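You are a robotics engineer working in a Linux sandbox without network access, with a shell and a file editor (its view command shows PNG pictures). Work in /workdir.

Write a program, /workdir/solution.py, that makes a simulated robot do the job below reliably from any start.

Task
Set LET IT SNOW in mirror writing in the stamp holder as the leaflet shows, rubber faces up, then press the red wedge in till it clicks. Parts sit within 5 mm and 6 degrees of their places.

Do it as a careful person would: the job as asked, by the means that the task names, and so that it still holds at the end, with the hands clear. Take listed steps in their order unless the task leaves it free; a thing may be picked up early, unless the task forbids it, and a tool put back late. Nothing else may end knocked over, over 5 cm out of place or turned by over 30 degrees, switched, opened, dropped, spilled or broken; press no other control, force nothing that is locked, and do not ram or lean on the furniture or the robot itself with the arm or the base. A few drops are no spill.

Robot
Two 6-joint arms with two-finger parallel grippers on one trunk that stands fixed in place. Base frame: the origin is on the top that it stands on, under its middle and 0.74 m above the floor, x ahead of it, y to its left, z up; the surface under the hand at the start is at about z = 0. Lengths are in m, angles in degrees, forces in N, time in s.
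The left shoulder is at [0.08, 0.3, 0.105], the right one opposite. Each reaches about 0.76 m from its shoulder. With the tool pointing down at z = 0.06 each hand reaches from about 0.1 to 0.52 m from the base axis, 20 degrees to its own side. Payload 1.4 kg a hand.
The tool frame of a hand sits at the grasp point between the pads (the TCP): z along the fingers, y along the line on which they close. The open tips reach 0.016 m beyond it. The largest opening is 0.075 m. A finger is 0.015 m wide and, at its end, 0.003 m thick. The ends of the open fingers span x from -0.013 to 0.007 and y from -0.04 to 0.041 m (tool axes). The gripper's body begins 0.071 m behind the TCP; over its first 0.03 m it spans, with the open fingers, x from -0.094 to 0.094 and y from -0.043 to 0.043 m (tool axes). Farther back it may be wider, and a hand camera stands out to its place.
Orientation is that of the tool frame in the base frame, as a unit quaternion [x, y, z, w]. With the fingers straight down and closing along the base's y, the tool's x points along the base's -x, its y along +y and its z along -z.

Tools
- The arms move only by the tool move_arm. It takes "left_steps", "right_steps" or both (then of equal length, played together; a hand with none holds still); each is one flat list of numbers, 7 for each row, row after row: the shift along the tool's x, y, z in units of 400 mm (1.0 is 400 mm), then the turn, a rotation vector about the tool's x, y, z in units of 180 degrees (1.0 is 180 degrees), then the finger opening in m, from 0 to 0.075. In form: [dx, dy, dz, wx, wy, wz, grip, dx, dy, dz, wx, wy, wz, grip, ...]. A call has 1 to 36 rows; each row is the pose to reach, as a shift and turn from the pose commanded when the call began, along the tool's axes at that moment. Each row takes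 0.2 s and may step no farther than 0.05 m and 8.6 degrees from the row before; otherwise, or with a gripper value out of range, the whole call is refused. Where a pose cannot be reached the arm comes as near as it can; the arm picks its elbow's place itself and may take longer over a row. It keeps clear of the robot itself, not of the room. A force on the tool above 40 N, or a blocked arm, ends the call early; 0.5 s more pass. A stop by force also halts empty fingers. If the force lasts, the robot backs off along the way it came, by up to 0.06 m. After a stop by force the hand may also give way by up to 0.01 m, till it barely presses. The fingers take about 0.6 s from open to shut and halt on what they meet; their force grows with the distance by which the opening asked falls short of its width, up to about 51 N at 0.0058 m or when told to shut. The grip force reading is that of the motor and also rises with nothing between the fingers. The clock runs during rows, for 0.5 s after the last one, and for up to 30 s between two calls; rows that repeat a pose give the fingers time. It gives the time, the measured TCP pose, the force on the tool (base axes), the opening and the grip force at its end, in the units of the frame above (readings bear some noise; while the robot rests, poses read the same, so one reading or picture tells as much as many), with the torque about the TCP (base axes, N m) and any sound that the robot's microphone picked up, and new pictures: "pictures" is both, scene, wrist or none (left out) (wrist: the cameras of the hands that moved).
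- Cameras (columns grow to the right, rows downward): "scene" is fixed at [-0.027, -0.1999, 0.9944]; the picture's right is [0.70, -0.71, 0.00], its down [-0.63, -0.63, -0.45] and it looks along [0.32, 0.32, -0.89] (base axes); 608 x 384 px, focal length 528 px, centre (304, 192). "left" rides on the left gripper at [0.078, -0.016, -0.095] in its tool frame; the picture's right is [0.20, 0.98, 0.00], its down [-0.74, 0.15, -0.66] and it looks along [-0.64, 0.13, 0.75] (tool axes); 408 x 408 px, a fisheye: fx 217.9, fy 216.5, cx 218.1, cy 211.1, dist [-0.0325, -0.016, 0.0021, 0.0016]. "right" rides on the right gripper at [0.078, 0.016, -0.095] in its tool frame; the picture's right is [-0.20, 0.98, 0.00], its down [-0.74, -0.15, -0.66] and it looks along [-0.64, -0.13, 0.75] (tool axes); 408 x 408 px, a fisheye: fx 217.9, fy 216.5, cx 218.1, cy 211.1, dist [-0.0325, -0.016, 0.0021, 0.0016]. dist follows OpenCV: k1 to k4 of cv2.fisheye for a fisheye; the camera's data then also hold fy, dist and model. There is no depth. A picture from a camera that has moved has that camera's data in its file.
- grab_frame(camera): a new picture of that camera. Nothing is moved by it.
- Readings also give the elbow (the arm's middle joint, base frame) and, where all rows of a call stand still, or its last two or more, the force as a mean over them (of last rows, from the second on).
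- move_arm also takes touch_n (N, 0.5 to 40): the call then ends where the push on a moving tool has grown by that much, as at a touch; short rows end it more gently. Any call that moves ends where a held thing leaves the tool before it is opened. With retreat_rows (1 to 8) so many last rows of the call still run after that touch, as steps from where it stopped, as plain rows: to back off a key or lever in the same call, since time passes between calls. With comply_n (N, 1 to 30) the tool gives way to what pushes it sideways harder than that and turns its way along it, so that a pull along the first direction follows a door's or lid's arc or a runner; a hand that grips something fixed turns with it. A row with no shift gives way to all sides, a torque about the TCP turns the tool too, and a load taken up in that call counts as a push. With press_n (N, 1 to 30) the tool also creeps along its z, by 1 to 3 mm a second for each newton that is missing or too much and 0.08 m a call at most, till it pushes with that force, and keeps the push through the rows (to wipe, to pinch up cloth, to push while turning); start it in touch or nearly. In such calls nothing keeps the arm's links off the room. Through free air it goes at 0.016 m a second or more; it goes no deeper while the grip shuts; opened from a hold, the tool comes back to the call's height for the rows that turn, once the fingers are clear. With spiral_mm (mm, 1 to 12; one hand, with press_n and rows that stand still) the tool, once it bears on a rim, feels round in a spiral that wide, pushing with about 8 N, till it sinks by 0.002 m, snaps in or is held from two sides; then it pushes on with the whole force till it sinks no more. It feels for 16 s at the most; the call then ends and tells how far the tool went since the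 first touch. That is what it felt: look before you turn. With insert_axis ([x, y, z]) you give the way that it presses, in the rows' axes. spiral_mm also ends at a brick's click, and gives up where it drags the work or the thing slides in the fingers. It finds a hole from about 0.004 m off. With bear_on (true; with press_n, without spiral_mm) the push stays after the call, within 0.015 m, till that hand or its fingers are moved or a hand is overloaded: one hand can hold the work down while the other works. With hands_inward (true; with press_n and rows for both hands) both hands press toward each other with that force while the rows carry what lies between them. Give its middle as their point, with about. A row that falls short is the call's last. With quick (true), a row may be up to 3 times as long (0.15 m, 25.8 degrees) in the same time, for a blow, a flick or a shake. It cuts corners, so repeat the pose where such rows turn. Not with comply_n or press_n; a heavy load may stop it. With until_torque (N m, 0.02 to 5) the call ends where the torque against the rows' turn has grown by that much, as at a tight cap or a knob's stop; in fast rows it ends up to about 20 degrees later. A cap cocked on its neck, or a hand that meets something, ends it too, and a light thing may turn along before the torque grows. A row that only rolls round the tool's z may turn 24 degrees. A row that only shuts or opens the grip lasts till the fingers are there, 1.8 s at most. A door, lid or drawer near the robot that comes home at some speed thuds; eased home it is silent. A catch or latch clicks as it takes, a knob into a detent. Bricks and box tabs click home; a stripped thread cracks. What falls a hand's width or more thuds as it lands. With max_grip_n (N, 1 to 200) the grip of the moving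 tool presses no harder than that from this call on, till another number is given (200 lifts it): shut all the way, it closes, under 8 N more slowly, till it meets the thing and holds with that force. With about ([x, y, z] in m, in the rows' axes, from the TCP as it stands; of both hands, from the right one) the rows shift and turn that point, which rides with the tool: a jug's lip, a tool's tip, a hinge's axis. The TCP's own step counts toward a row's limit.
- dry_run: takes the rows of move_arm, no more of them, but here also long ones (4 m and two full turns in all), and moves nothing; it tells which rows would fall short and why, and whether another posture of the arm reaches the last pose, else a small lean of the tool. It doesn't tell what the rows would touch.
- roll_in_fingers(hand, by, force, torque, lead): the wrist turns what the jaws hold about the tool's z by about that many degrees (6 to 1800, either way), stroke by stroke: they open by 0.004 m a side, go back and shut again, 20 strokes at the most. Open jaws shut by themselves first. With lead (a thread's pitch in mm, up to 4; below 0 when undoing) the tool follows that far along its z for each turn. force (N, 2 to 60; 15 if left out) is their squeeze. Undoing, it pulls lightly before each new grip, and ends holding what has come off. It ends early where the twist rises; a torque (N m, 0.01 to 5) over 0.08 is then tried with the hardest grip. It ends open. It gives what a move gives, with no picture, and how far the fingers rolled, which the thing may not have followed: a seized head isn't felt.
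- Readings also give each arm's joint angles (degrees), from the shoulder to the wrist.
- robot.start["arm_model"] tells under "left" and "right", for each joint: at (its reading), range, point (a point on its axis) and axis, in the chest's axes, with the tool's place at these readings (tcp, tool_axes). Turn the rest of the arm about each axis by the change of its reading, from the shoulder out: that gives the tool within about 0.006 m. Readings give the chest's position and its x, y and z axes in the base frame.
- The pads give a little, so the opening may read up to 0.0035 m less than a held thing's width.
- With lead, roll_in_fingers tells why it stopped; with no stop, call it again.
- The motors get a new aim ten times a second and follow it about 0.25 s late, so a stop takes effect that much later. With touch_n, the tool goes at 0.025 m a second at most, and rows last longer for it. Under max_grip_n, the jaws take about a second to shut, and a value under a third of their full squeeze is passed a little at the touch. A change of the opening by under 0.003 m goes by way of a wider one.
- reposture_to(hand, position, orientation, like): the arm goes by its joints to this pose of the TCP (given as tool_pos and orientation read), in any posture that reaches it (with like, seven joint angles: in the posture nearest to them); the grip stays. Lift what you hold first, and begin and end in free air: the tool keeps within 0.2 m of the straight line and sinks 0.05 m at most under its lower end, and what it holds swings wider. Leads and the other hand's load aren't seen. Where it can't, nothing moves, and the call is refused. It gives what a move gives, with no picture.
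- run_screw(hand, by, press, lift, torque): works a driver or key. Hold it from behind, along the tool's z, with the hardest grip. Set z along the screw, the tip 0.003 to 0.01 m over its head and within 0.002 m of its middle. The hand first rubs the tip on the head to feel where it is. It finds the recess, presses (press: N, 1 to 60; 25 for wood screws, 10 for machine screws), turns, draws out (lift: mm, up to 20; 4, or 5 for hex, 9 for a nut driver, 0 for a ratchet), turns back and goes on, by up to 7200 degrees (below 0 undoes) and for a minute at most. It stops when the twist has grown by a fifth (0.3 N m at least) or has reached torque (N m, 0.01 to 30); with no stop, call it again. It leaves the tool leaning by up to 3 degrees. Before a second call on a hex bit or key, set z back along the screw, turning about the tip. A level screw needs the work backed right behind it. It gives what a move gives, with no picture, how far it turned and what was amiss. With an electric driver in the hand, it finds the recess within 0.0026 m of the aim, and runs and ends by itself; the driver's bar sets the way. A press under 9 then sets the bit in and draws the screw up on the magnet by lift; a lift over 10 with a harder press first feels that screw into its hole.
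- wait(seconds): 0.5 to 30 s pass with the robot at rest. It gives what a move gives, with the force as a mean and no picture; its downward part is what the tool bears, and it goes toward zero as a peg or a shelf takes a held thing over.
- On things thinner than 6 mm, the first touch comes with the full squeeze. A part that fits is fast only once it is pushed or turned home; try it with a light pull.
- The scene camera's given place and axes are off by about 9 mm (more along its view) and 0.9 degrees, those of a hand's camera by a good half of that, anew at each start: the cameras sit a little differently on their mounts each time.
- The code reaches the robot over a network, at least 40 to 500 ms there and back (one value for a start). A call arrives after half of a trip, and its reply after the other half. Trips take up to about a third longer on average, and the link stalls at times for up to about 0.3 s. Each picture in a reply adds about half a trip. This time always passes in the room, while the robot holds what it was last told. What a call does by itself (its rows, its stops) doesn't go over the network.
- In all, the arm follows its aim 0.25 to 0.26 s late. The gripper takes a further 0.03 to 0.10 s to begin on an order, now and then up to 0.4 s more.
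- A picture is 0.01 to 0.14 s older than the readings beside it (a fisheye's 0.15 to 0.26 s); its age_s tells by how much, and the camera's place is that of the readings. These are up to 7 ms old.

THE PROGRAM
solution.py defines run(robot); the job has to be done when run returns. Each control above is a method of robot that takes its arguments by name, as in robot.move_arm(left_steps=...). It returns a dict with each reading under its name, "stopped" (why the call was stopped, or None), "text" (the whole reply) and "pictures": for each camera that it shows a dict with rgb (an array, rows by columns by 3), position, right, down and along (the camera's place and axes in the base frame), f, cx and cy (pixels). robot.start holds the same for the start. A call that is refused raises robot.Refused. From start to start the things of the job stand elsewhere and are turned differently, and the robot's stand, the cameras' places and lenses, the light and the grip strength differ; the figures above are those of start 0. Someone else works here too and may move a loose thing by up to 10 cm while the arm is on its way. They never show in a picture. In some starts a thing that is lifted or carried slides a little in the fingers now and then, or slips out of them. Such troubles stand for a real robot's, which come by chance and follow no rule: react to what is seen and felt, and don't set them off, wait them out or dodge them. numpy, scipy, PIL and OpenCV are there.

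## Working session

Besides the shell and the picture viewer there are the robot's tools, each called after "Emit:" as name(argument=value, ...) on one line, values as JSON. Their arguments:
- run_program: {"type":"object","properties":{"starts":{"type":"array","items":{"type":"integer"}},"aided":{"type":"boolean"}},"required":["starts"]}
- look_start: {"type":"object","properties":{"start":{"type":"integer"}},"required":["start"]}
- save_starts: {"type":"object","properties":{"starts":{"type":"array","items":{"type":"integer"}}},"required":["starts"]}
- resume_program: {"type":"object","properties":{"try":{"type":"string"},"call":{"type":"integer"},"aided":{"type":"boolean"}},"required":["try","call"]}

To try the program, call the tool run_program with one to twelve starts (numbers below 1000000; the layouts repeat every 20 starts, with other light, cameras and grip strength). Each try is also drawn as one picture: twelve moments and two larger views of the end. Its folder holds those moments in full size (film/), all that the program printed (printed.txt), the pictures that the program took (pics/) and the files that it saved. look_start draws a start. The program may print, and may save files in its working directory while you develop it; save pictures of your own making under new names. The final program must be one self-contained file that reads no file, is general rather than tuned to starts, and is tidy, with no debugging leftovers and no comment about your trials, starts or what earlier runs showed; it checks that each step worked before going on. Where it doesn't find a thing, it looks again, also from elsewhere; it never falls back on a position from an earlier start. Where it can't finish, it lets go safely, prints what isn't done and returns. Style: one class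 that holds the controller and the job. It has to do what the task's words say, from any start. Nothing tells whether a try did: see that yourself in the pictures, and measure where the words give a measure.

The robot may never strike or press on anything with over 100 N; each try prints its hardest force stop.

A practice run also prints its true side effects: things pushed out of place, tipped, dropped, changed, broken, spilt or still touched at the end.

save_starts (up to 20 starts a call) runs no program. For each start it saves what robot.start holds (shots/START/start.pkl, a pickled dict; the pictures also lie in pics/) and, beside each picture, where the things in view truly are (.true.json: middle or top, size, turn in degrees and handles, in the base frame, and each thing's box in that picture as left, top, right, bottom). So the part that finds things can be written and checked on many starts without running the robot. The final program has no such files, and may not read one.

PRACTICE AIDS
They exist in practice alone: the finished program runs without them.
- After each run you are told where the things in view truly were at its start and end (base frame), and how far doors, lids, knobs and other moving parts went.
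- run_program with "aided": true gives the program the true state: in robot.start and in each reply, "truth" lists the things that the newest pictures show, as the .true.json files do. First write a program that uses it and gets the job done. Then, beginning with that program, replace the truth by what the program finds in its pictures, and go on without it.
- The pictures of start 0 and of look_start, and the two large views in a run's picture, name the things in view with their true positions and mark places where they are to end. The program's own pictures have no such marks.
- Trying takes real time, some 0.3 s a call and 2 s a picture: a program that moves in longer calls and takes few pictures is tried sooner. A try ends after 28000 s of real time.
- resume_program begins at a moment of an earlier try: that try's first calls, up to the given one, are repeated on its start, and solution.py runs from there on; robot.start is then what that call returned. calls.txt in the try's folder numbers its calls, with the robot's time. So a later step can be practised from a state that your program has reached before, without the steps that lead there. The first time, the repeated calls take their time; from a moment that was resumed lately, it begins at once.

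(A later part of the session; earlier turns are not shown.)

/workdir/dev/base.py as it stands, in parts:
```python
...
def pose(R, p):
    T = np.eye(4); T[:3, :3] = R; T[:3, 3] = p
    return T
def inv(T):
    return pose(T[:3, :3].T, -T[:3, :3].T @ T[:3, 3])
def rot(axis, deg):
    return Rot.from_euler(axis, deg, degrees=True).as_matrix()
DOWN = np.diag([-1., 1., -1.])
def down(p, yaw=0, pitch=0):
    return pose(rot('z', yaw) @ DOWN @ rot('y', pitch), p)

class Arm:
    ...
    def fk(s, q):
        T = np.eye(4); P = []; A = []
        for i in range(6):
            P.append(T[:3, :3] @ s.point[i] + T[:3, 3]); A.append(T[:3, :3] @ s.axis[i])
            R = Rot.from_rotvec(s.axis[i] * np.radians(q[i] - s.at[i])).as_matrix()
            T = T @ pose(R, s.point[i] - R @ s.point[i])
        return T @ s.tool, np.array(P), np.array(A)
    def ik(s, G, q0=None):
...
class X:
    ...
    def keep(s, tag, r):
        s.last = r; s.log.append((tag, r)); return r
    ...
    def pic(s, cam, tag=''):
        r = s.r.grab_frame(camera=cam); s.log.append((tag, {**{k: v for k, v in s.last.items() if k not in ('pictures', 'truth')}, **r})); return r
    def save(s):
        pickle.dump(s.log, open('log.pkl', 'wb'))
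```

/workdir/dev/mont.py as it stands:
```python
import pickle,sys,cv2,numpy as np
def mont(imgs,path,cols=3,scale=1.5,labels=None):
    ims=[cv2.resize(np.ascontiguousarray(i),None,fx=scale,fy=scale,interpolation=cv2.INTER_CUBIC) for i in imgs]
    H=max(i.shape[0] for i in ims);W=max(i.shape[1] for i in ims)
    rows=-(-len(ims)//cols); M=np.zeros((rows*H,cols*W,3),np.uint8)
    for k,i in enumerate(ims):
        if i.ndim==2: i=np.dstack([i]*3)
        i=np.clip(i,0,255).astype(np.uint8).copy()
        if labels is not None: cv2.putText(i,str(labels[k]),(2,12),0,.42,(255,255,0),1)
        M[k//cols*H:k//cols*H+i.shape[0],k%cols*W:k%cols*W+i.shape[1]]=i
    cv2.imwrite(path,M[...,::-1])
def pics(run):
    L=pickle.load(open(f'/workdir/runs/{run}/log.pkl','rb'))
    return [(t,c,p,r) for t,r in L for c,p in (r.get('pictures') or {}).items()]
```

View /workdir/v/a.png

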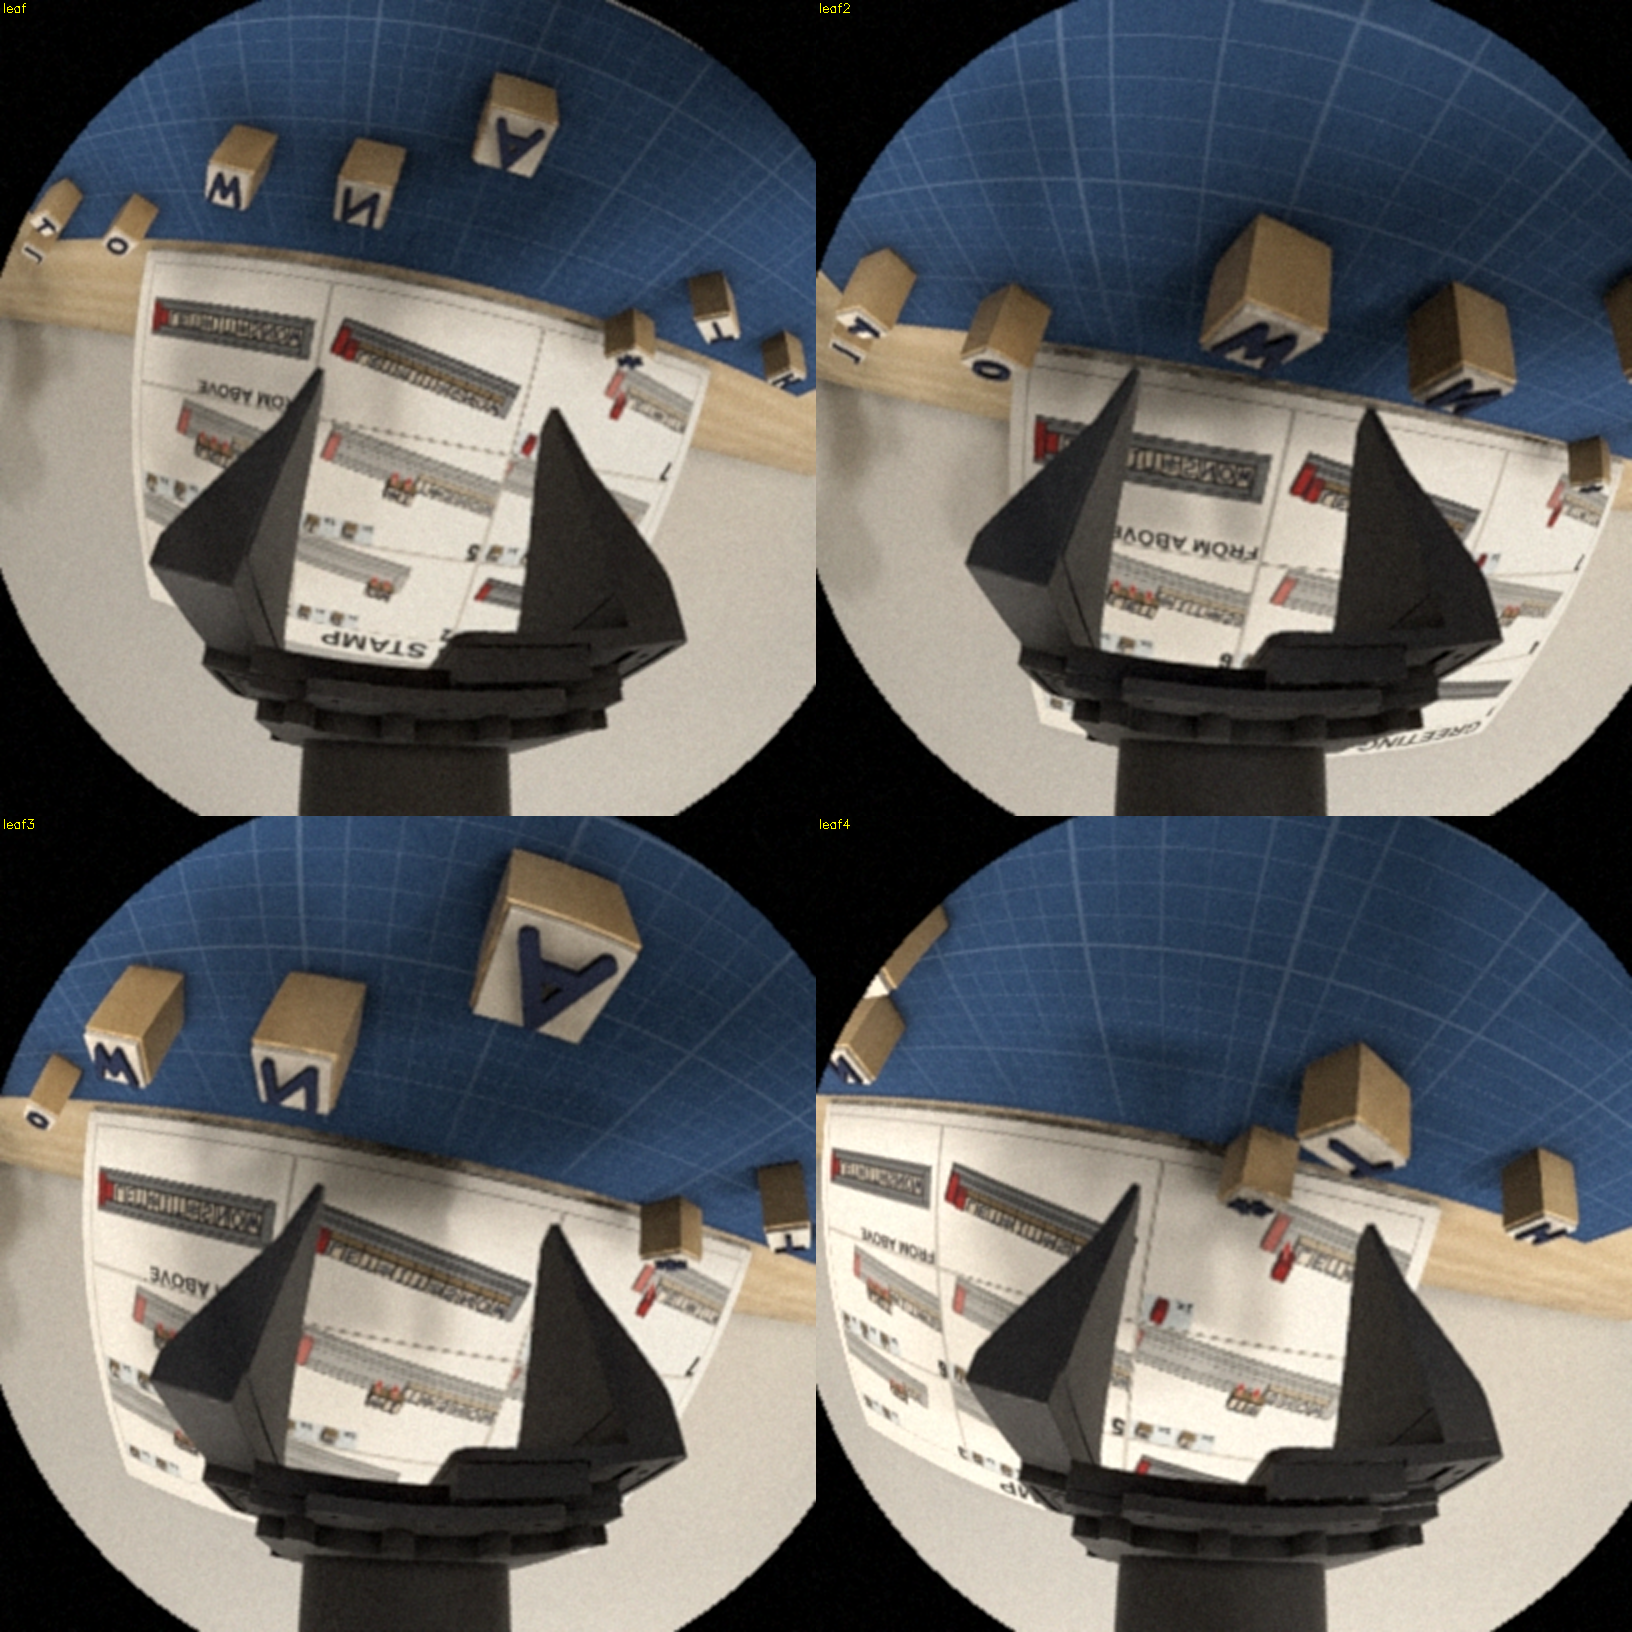

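View /workdir/v/b.png

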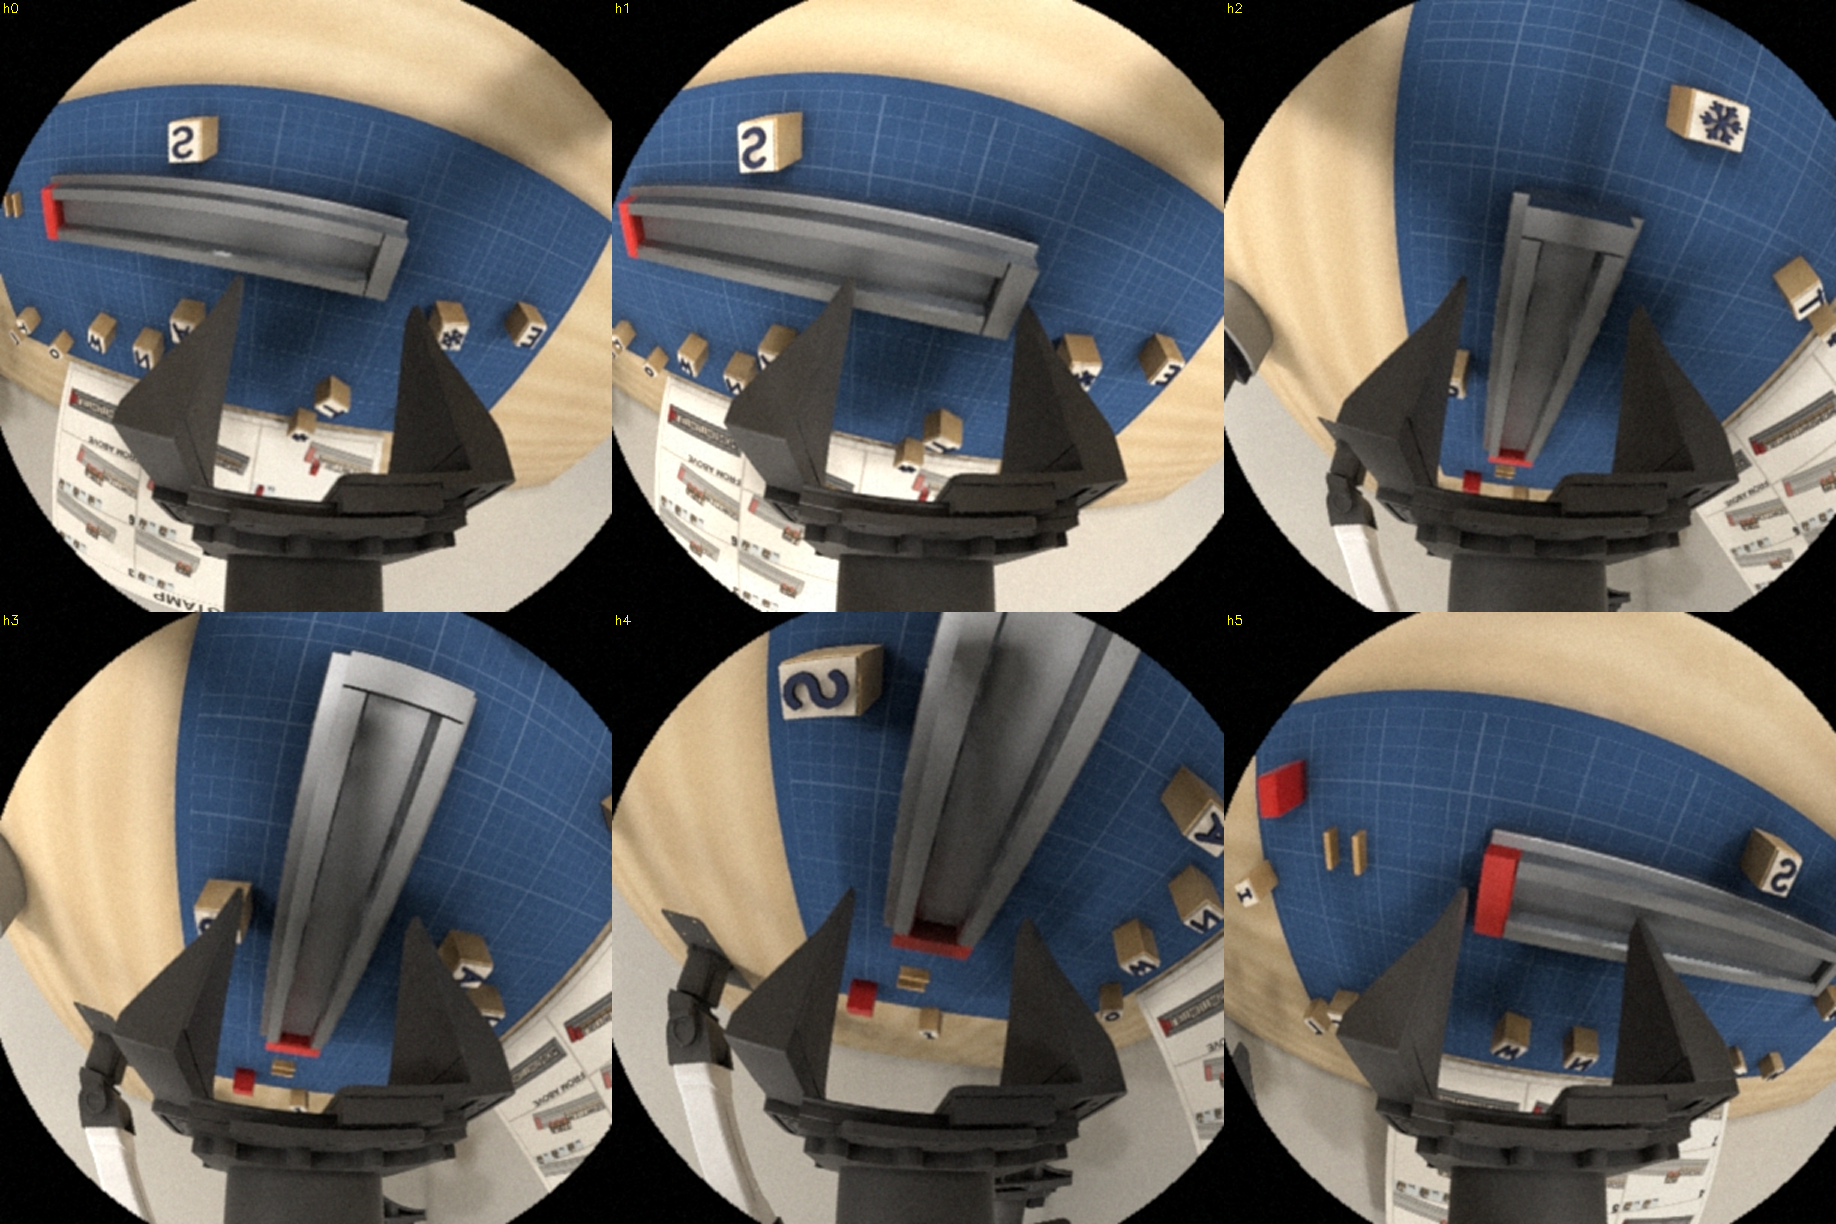

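View /workdir/runs/004_start2/film.png

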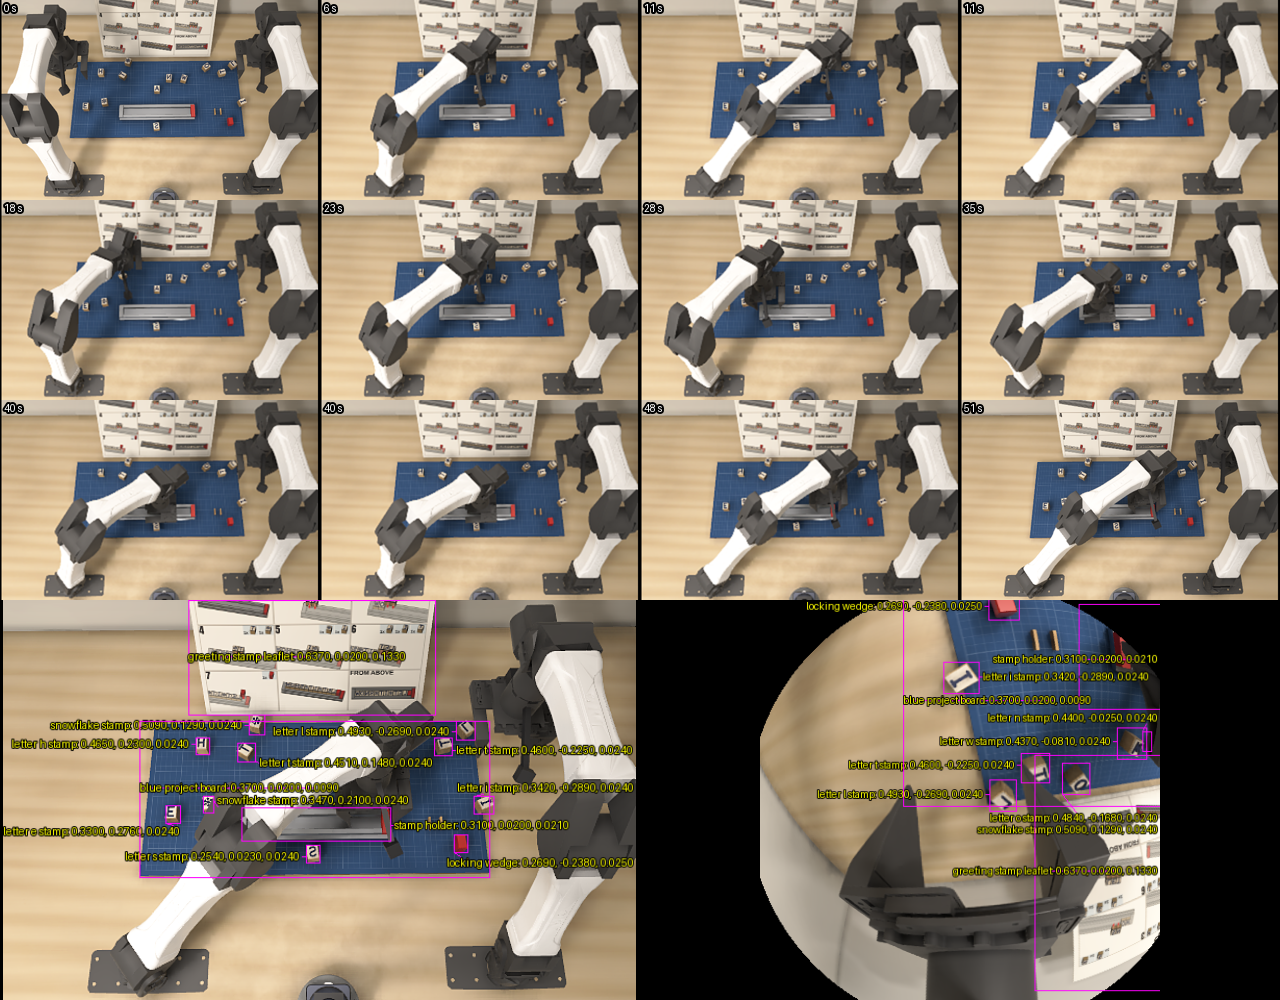

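```bash
cd /workdir/dev; python3 -c "
from mont import *
P=pics('004_start2')[3:]
a=P[3][2]['rgb'][165:235,35:150][::-1,::-1]
b=P[2][2]['rgb'][195:265,95:250][::-1,::-1]
c=P[4][2]['rgb'][165:260,130:310][::-1,::-1]
d=P[3][2]['rgb'][185:265,145:275][::-1,::-1]
mont([a,b,c,d],'../v/a.png',2,4.5)
"
```

```text
(no output)
```

View /workdir/v/a.png

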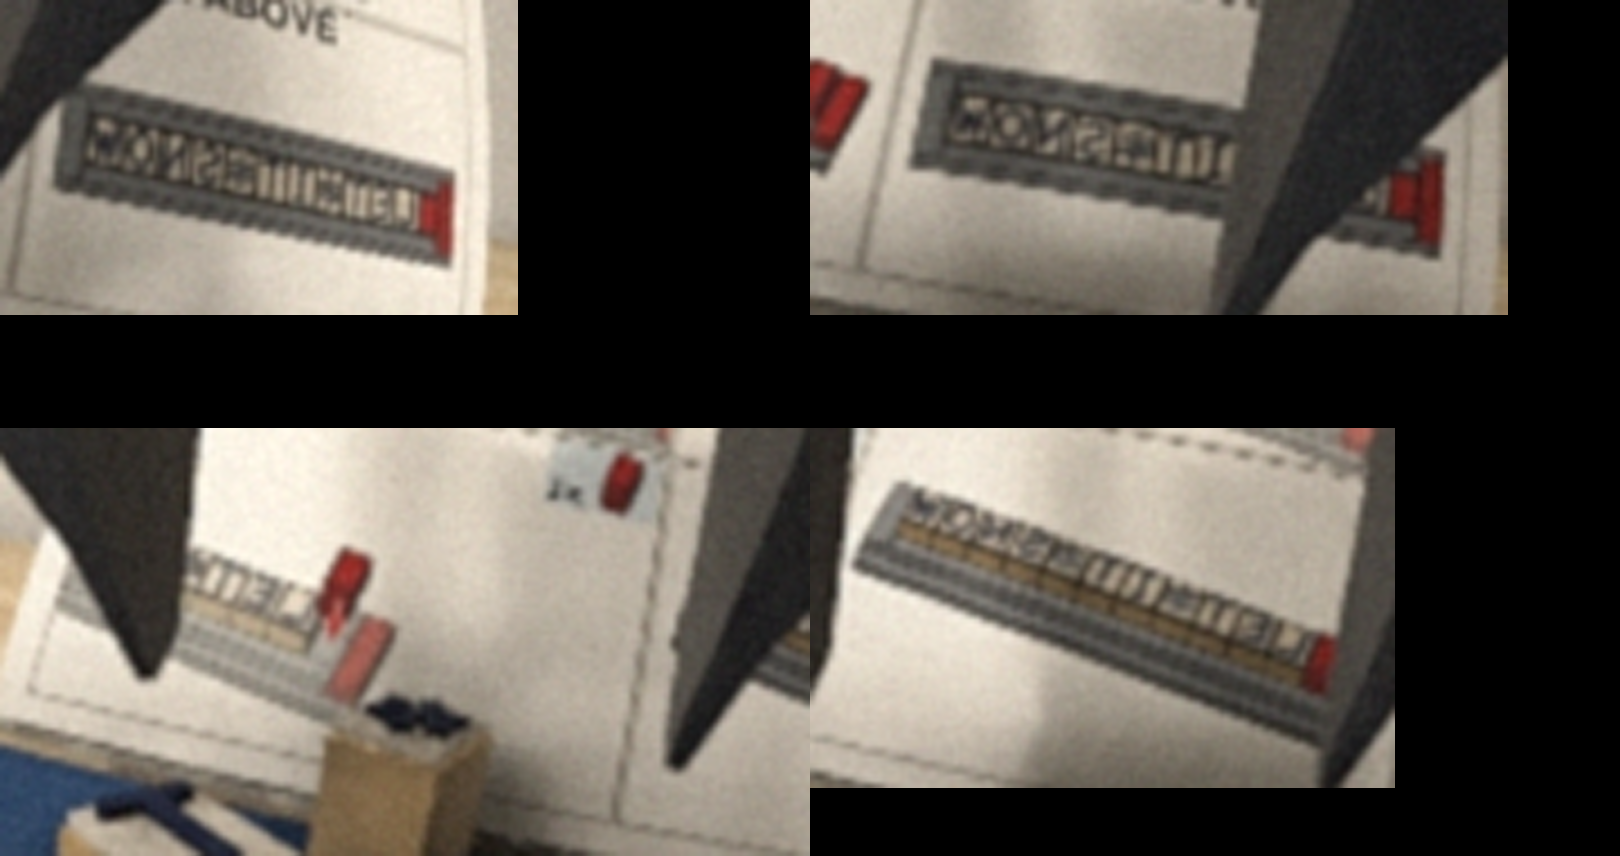

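```bash
cd /workdir/dev; cat > cam.py <<'E'
from base import *
import cv2
from scipy.optimize import least_squares
class Cam:
    def __init__(s, p):
        s.rgb = p['rgb']; s.f = np.array([p['f'], p.get('fy', p['f'])]); s.c = np.array([p['cx'], p['cy']])
        s.k = np.array(p['dist']) if 'dist' in p else None; s.fish = p.get('model') == 'fisheye'
        s.T = pose(Rot.from_matrix(np.array([p['right'], p['down'], p['along']]).T).as_matrix(), p['position'])
    def proj(s, P, T=None):
        T = s.T if T is None else T
        Q = (P - T[:3, 3]) @ T[:3, :3]
        if not s.fish: return Q[..., :2] / Q[..., 2:] * s.f + s.c
        r = np.hypot(Q[..., 0], Q[..., 1]) + 1e-12; th = np.arctan2(r, Q[..., 2]); t2 = th * th
        d = th * (1 + t2 * (s.k[0] + t2 * (s.k[1] + t2 * (s.k[2] + t2 * s.k[3]))))
        return Q[..., :2] * (d / r)[..., None] * s.f + s.c
    def sample(s, P, T=None, img=None):
        u = s.proj(P, T).astype(np.float32)
        return cv2.remap(s.rgb if img is None else img, u[..., 0], u[..., 1], cv2.INTER_CUBIC)
def plane(x0, x1, y0, y1, z, res):
    X_, Y_ = np.meshgrid(np.arange(x1, x0, -res), np.arange(y1, y0, -res), indexing='ij')
    return np.dstack([X_, Y_, np.full_like(X_, z)])
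E
python3 -c "
from mont import *
from cam import *
P=pics('004_start2')
G=plane(.2,.54,-.31,.35,.009,.0005)
ims=[Cam(P[i][2]).sample(G) for i in (0,9)]
print([ (P[i][0],P[i][1]) for i in (0,9)])
mont(ims,'../v/a.png',1,1.2)
"
```

```text
[('start', 'scene'), ('h0', 'left')]
```

View /workdir/v/a.png

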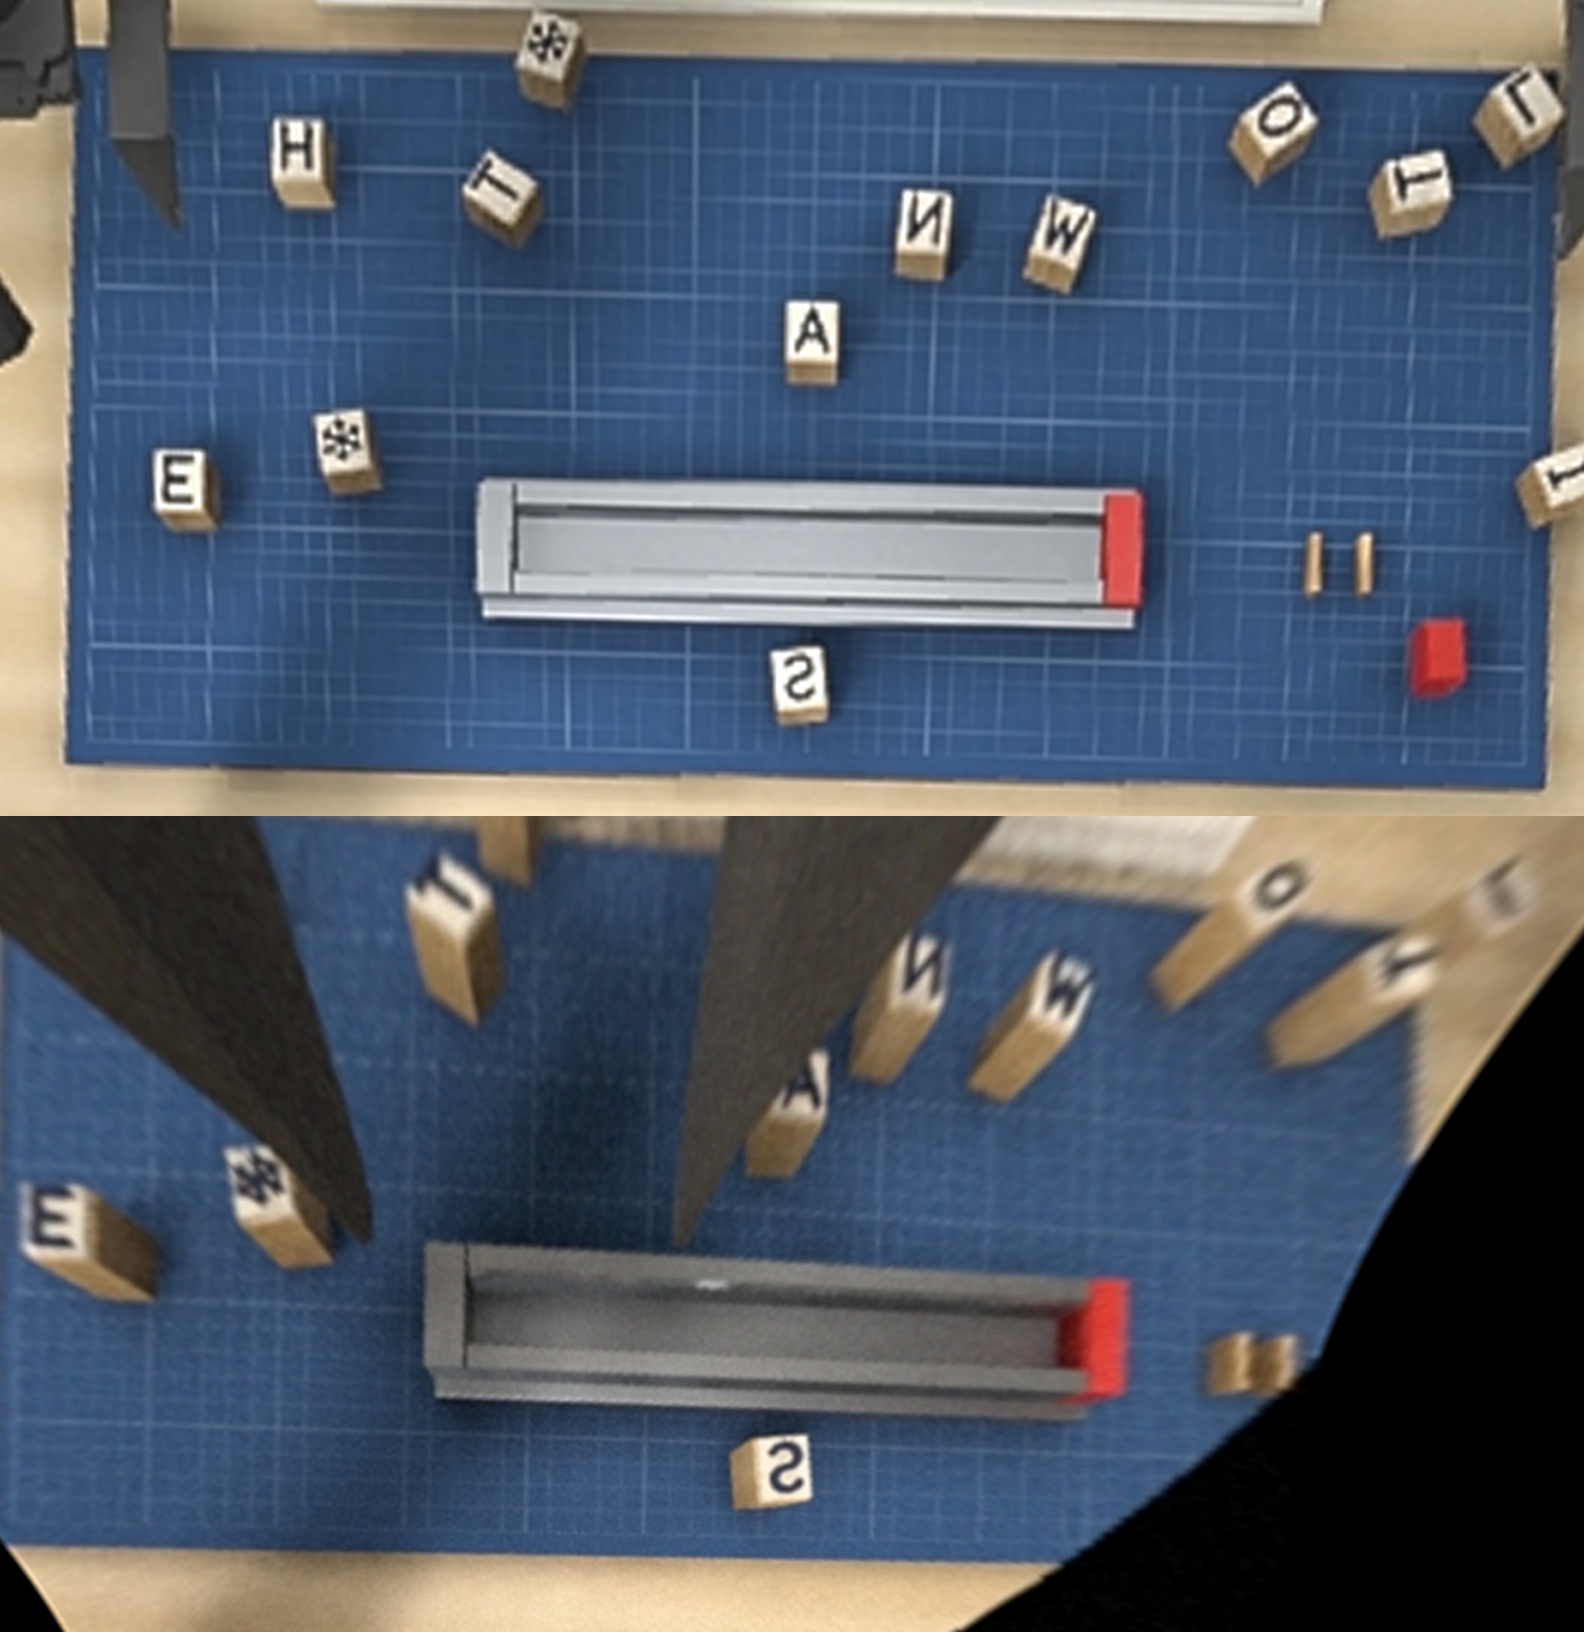

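```bash
cd /workdir/dev; cat >> base.py <<'E'

class Y(X):
    """dead-reckons the commanded pose"""
    def __init__(s, robot):
        X.__init__(s, robot)
        s.arm = {h: Arm(robot.start['arm_model'][h], np.array(robot.start['chest position'])) for h in s.grip}
        s.cmd = {h: s.T(h) for h in s.grip}
    def q(s, h):
        return np.array(s.last[h + '_joint angles'])[[0, 1, 3, 4, 5, 6]]
    def play(s, h, poses, grip=None, tag='', **kw):
        if grip is not None: s.grip[h] = grip
        for k in range(0, len(poses), 36):
            part = poses[k:k + 36]; rows = []
            for P in part:
                D = inv(s.cmd[h]) @ P
                rows += list(D[:3, 3] / .4) + list(Rot.from_matrix(D[:3, :3]).as_rotvec() / np.pi) + [s.grip[h]]
            r = s.r.move_arm(**{h + '_steps': [float(v) for v in rows]}, **kw)
            s.cmd[h] = part[-1]; r['cmd'] = dict(s.cmd); s.keep(tag, r)
            if r['stopped']: print('STOP', tag, r['stopped']); break
        return r
    def line(s, A, B, step=.03, dstep=7):
        rv = Rot.from_matrix(A[:3, :3].T @ B[:3, :3]).as_rotvec(); d = B[:3, 3] - A[:3, 3]
        n = int(max(1, np.ceil(np.linalg.norm(d) / step), np.ceil(np.degrees(np.linalg.norm(rv)) / dstep)))
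        return [pose(A[:3, :3] @ Rot.from_rotvec(rv * i / n).as_matrix(), A[:3, 3] + d * i / n) for i in range(1, n + 1)]
    def travel(s, h, G, zmin=.08, **kw):
        a = s.arm[h]; q0 = a.ik(s.cmd[h], s.q(h))[0]; q1 = a.ik(G)[0]
        n = int(np.abs(q1 - q0).max() / 6) + 2; P = [s.cmd[h]]
        for i in range(1, n):
            T = a.fk(q0 + (q1 - q0) * i / n)[0]; T[2, 3] = max(T[2, 3], min(zmin, G[2, 3], s.cmd[h][2, 3]))
            P += s.line(P[-1], T, .04, 8.4)
        P += s.line(P[-1], G, .04, 8.4)
        return s.play(h, P[1:], **kw)
E
cat > e2.py <<'E'
def run(robot):
    x = Y(robot)
    rng = np.random.default_rng(1)
    B = [t for t in robot.start['truth'] if 'board' in t['name']][0]['centre']
    for h, sg in (('left', 1), ('right', -1)):
        home = x.cmd[h]; k = 0
        while k < 22:
            p = [rng.uniform(B[0] - .14, B[0] + .06), rng.uniform(-.12, .38) * sg, rng.uniform(.075, .13)]
            if abs(p[1] - B[1]) > .27: continue
            az = np.degrees(np.arctan2(p[1] - .3 * sg, p[0] - .06))
            G = pose(rot('z', az) @ rot('y', rng.uniform(-25, 8)) @ rot('x', rng.uniform(-12, 12)) @ rot('z', rng.uniform(-100, 100)) @ DOWN, p)
            q, e, m = x.arm[h].ik(G)
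            if e > 1e-4 or m < 4: continue
            x.travel(h, G, tag='go'); x.pic(h, 'cal'); k += 1
        G = down([B[0], B[1] + .1 * sg if sg > 0 else max(B[1] - .2, -.2), .10], 0)
        x.travel(h, G, tag='go')
        for g in (.075, .05, .035, .024, .012, 0):
            x.play(h, [G] * 3, grip=g, tag='grip'); x.pic(h, 'finger')
        x.play(h, [G] * 3, grip=.075)
        if h == 'left':
            for ax in range(3):
                for d in [1] * 6 + [-1] * 8 + [1] * 2:
                    G = G.copy(); G[ax, 3] += d * .0015
                    x.play(h, [G], tag='step')
        x.travel(h, down([.3, .42 * sg, .13], 20 * sg), tag='go')
    x.save()
E
cat base.py e2.py > ../solution.py
```

```text
(no output)
```

Emit:
run_program(starts=[2,17], aided=true)

```text
start 2: the program ran to its end; ended at 290 s after 166 calls; force stops 0; side effects: none; picture: runs/005_start2/film.png
truly, at the start (base frame, m): stamp holder middle [0.31, 0.02, 0.021], turned -90.0 degrees; letter w stamp middle [0.437, -0.081, 0.024], turned -109.0 degrees; letter o stamp middle [0.484, -0.168, 0.024], turned -144.0 degrees; letter n stamp middle [0.44, -0.025, 0.024], turned -95.0 degrees; letter s stamp middle [0.254, 0.023, 0.024], turned 96.0 degrees; snowflake stamp middle [0.347, 0.21, 0.024], turned 99.0 degrees; letter t stamp middle [0.451, 0.148, 0.024], turned -32.0 degrees; letter i stamp middle [0.342, -0.289, 0.024], turned 22.0 degrees; snowflake stamp middle [0.509, 0.129, 0.024], turned -108.0 degrees; letter t stamp middle [0.46, -0.225, 0.024], turned 14.0 degrees; letter e stamp middle [0.33, 0.276, 0.024], turned 91.0 degrees; letter l stamp middle [0.493, -0.269, 0.024], turned 124.0 degrees; locking wedge middle [0.269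, -0.238, 0.025], turned -86.0 degrees; letter h stamp middle [0.465, 0.23, 0.024], turned -90.0 degrees; letter a stamp middle [0.395, 0.02, 0.024], turned -90.0 degrees; blue project board middle [0.37, 0.02, 0.009], turned -90.0 degrees
truly, at the end (base frame, m): stamp holder middle [0.31, 0.02, 0.021], turned -90.0 degrees; letter w stamp middle [0.437, -0.081, 0.024], turned -109.0 degrees; letter o stamp middle [0.484, -0.168, 0.024], turned -144.0 degrees; letter n stamp middle [0.44, -0.025, 0.024], turned -95.0 degrees; letter s stamp middle [0.254, 0.023, 0.024], turned 96.0 degrees; snowflake stamp middle [0.347, 0.21, 0.024], turned 99.0 degrees; letter t stamp middle [0.451, 0.148, 0.024], turned -32.0 degrees; letter i stamp middle [0.342, -0.289, 0.024], turned 22.0 degrees; snowflake stamp middle [0.509, 0.129, 0.024], turned -108.0 degrees; letter t stamp middle [0.46, -0.225, 0.024], turned 14.0 degrees; letter e stamp middle [0.33, 0.276, 0.024], turned 91.0 degrees; letter l stamp middle [0.493, -0.269, 0.024], turned 124.0 degrees; locking wedge middle [0.269, -0.238, 0.025], turned -86.0 degrees; letter h stamp middle [0.465, 0.23, 0.024], turned -90.0 degrees; letter a stamp middle [0.395, 0.02, 0.024], turned -90.0 degrees; blue project board middle [0.37, 0.02, 0.009], turned -90.0 degrees

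start 17: the program ran to its end; ended at 255 s after 166 calls; force stops 0; side effects: none; picture: runs/005_start17/film.png
truly, at the start (base frame, m): stamp holder middle [0.26, 0.12, 0.021], turned -90.0 degrees; letter w stamp middle [0.44, 0.154, 0.024], turned -54.0 degrees; letter o stamp middle [0.329, 0.023, 0.024], turned 37.0 degrees; letter n stamp middle [0.34, -0.036, 0.024], turned -28.0 degrees; letter s stamp middle [0.443, 0.221, 0.024], turned 69.0 degrees; snowflake stamp middle [0.292, 0.338, 0.024], turned -172.0 degrees; letter t stamp middle [0.459, 0.356, 0.024], turned 78.0 degrees; letter i stamp middle [0.393, 0.159, 0.024], turned -30.0 degrees; snowflake stamp middle [0.184, 0.092, 0.024], turned 172.0 degrees; letter t stamp middle [0.171, 0.005, 0.024], turned 178.0 degrees; letter e stamp middle [0.443, 0.04, 0.024], turned 81.0 degrees; letter l stamp middle [0.304, -0.158, 0.024], turned -68.0 degrees; locking wedge middle [0.387, -0.01, 0.025], turned 14.0 degrees; letter h stamp middle [0.415, 0.33, 0.024], turned -90.0 degrees; letter a stamp middle [0.345, 0.12, 0.024], turned -90.0 degrees; blue project board middle [0.32, 0.12, 0.009], turned -90.0 degrees
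truly, at the end (base frame, m): stamp holder middle [0.26, 0.12, 0.021], turned -90.0 degrees; letter w stamp middle [0.44, 0.154, 0.024], turned -54.0 degrees; letter o stamp middle [0.329, 0.023, 0.024], turned 37.0 degrees; letter n stamp middle [0.34, -0.036, 0.024], turned -28.0 degrees; letter s stamp middle [0.443, 0.221, 0.024], turned 69.0 degrees; snowflake stamp middle [0.292, 0.338, 0.024], turned -172.0 degrees; letter t stamp middle [0.459, 0.356, 0.024], turned 78.0 degrees; letter i stamp middle [0.393, 0.159, 0.024], turned -30.0 degrees; snowflake stamp middle [0.184, 0.092, 0.024], turned 172.0 degrees; letter t stamp middle [0.171, 0.005, 0.024], turned 178.0 degrees; letter e stamp middle [0.443, 0.04, 0.024], turned 81.0 degrees; letter l stamp middle [0.304, -0.158, 0.024], turned -68.0 degrees; locking wedge middle [0.387, -0.01, 0.025], turned 14.0 degrees; letter h stamp middle [0.415, 0.33, 0.024], turned -90.0 degrees; letter a stamp middle [0.345, 0.12, 0.024], turned -90.0 degrees; blue project board middle [0.32, 0.12, 0.009], turned -90.0 degrees
```

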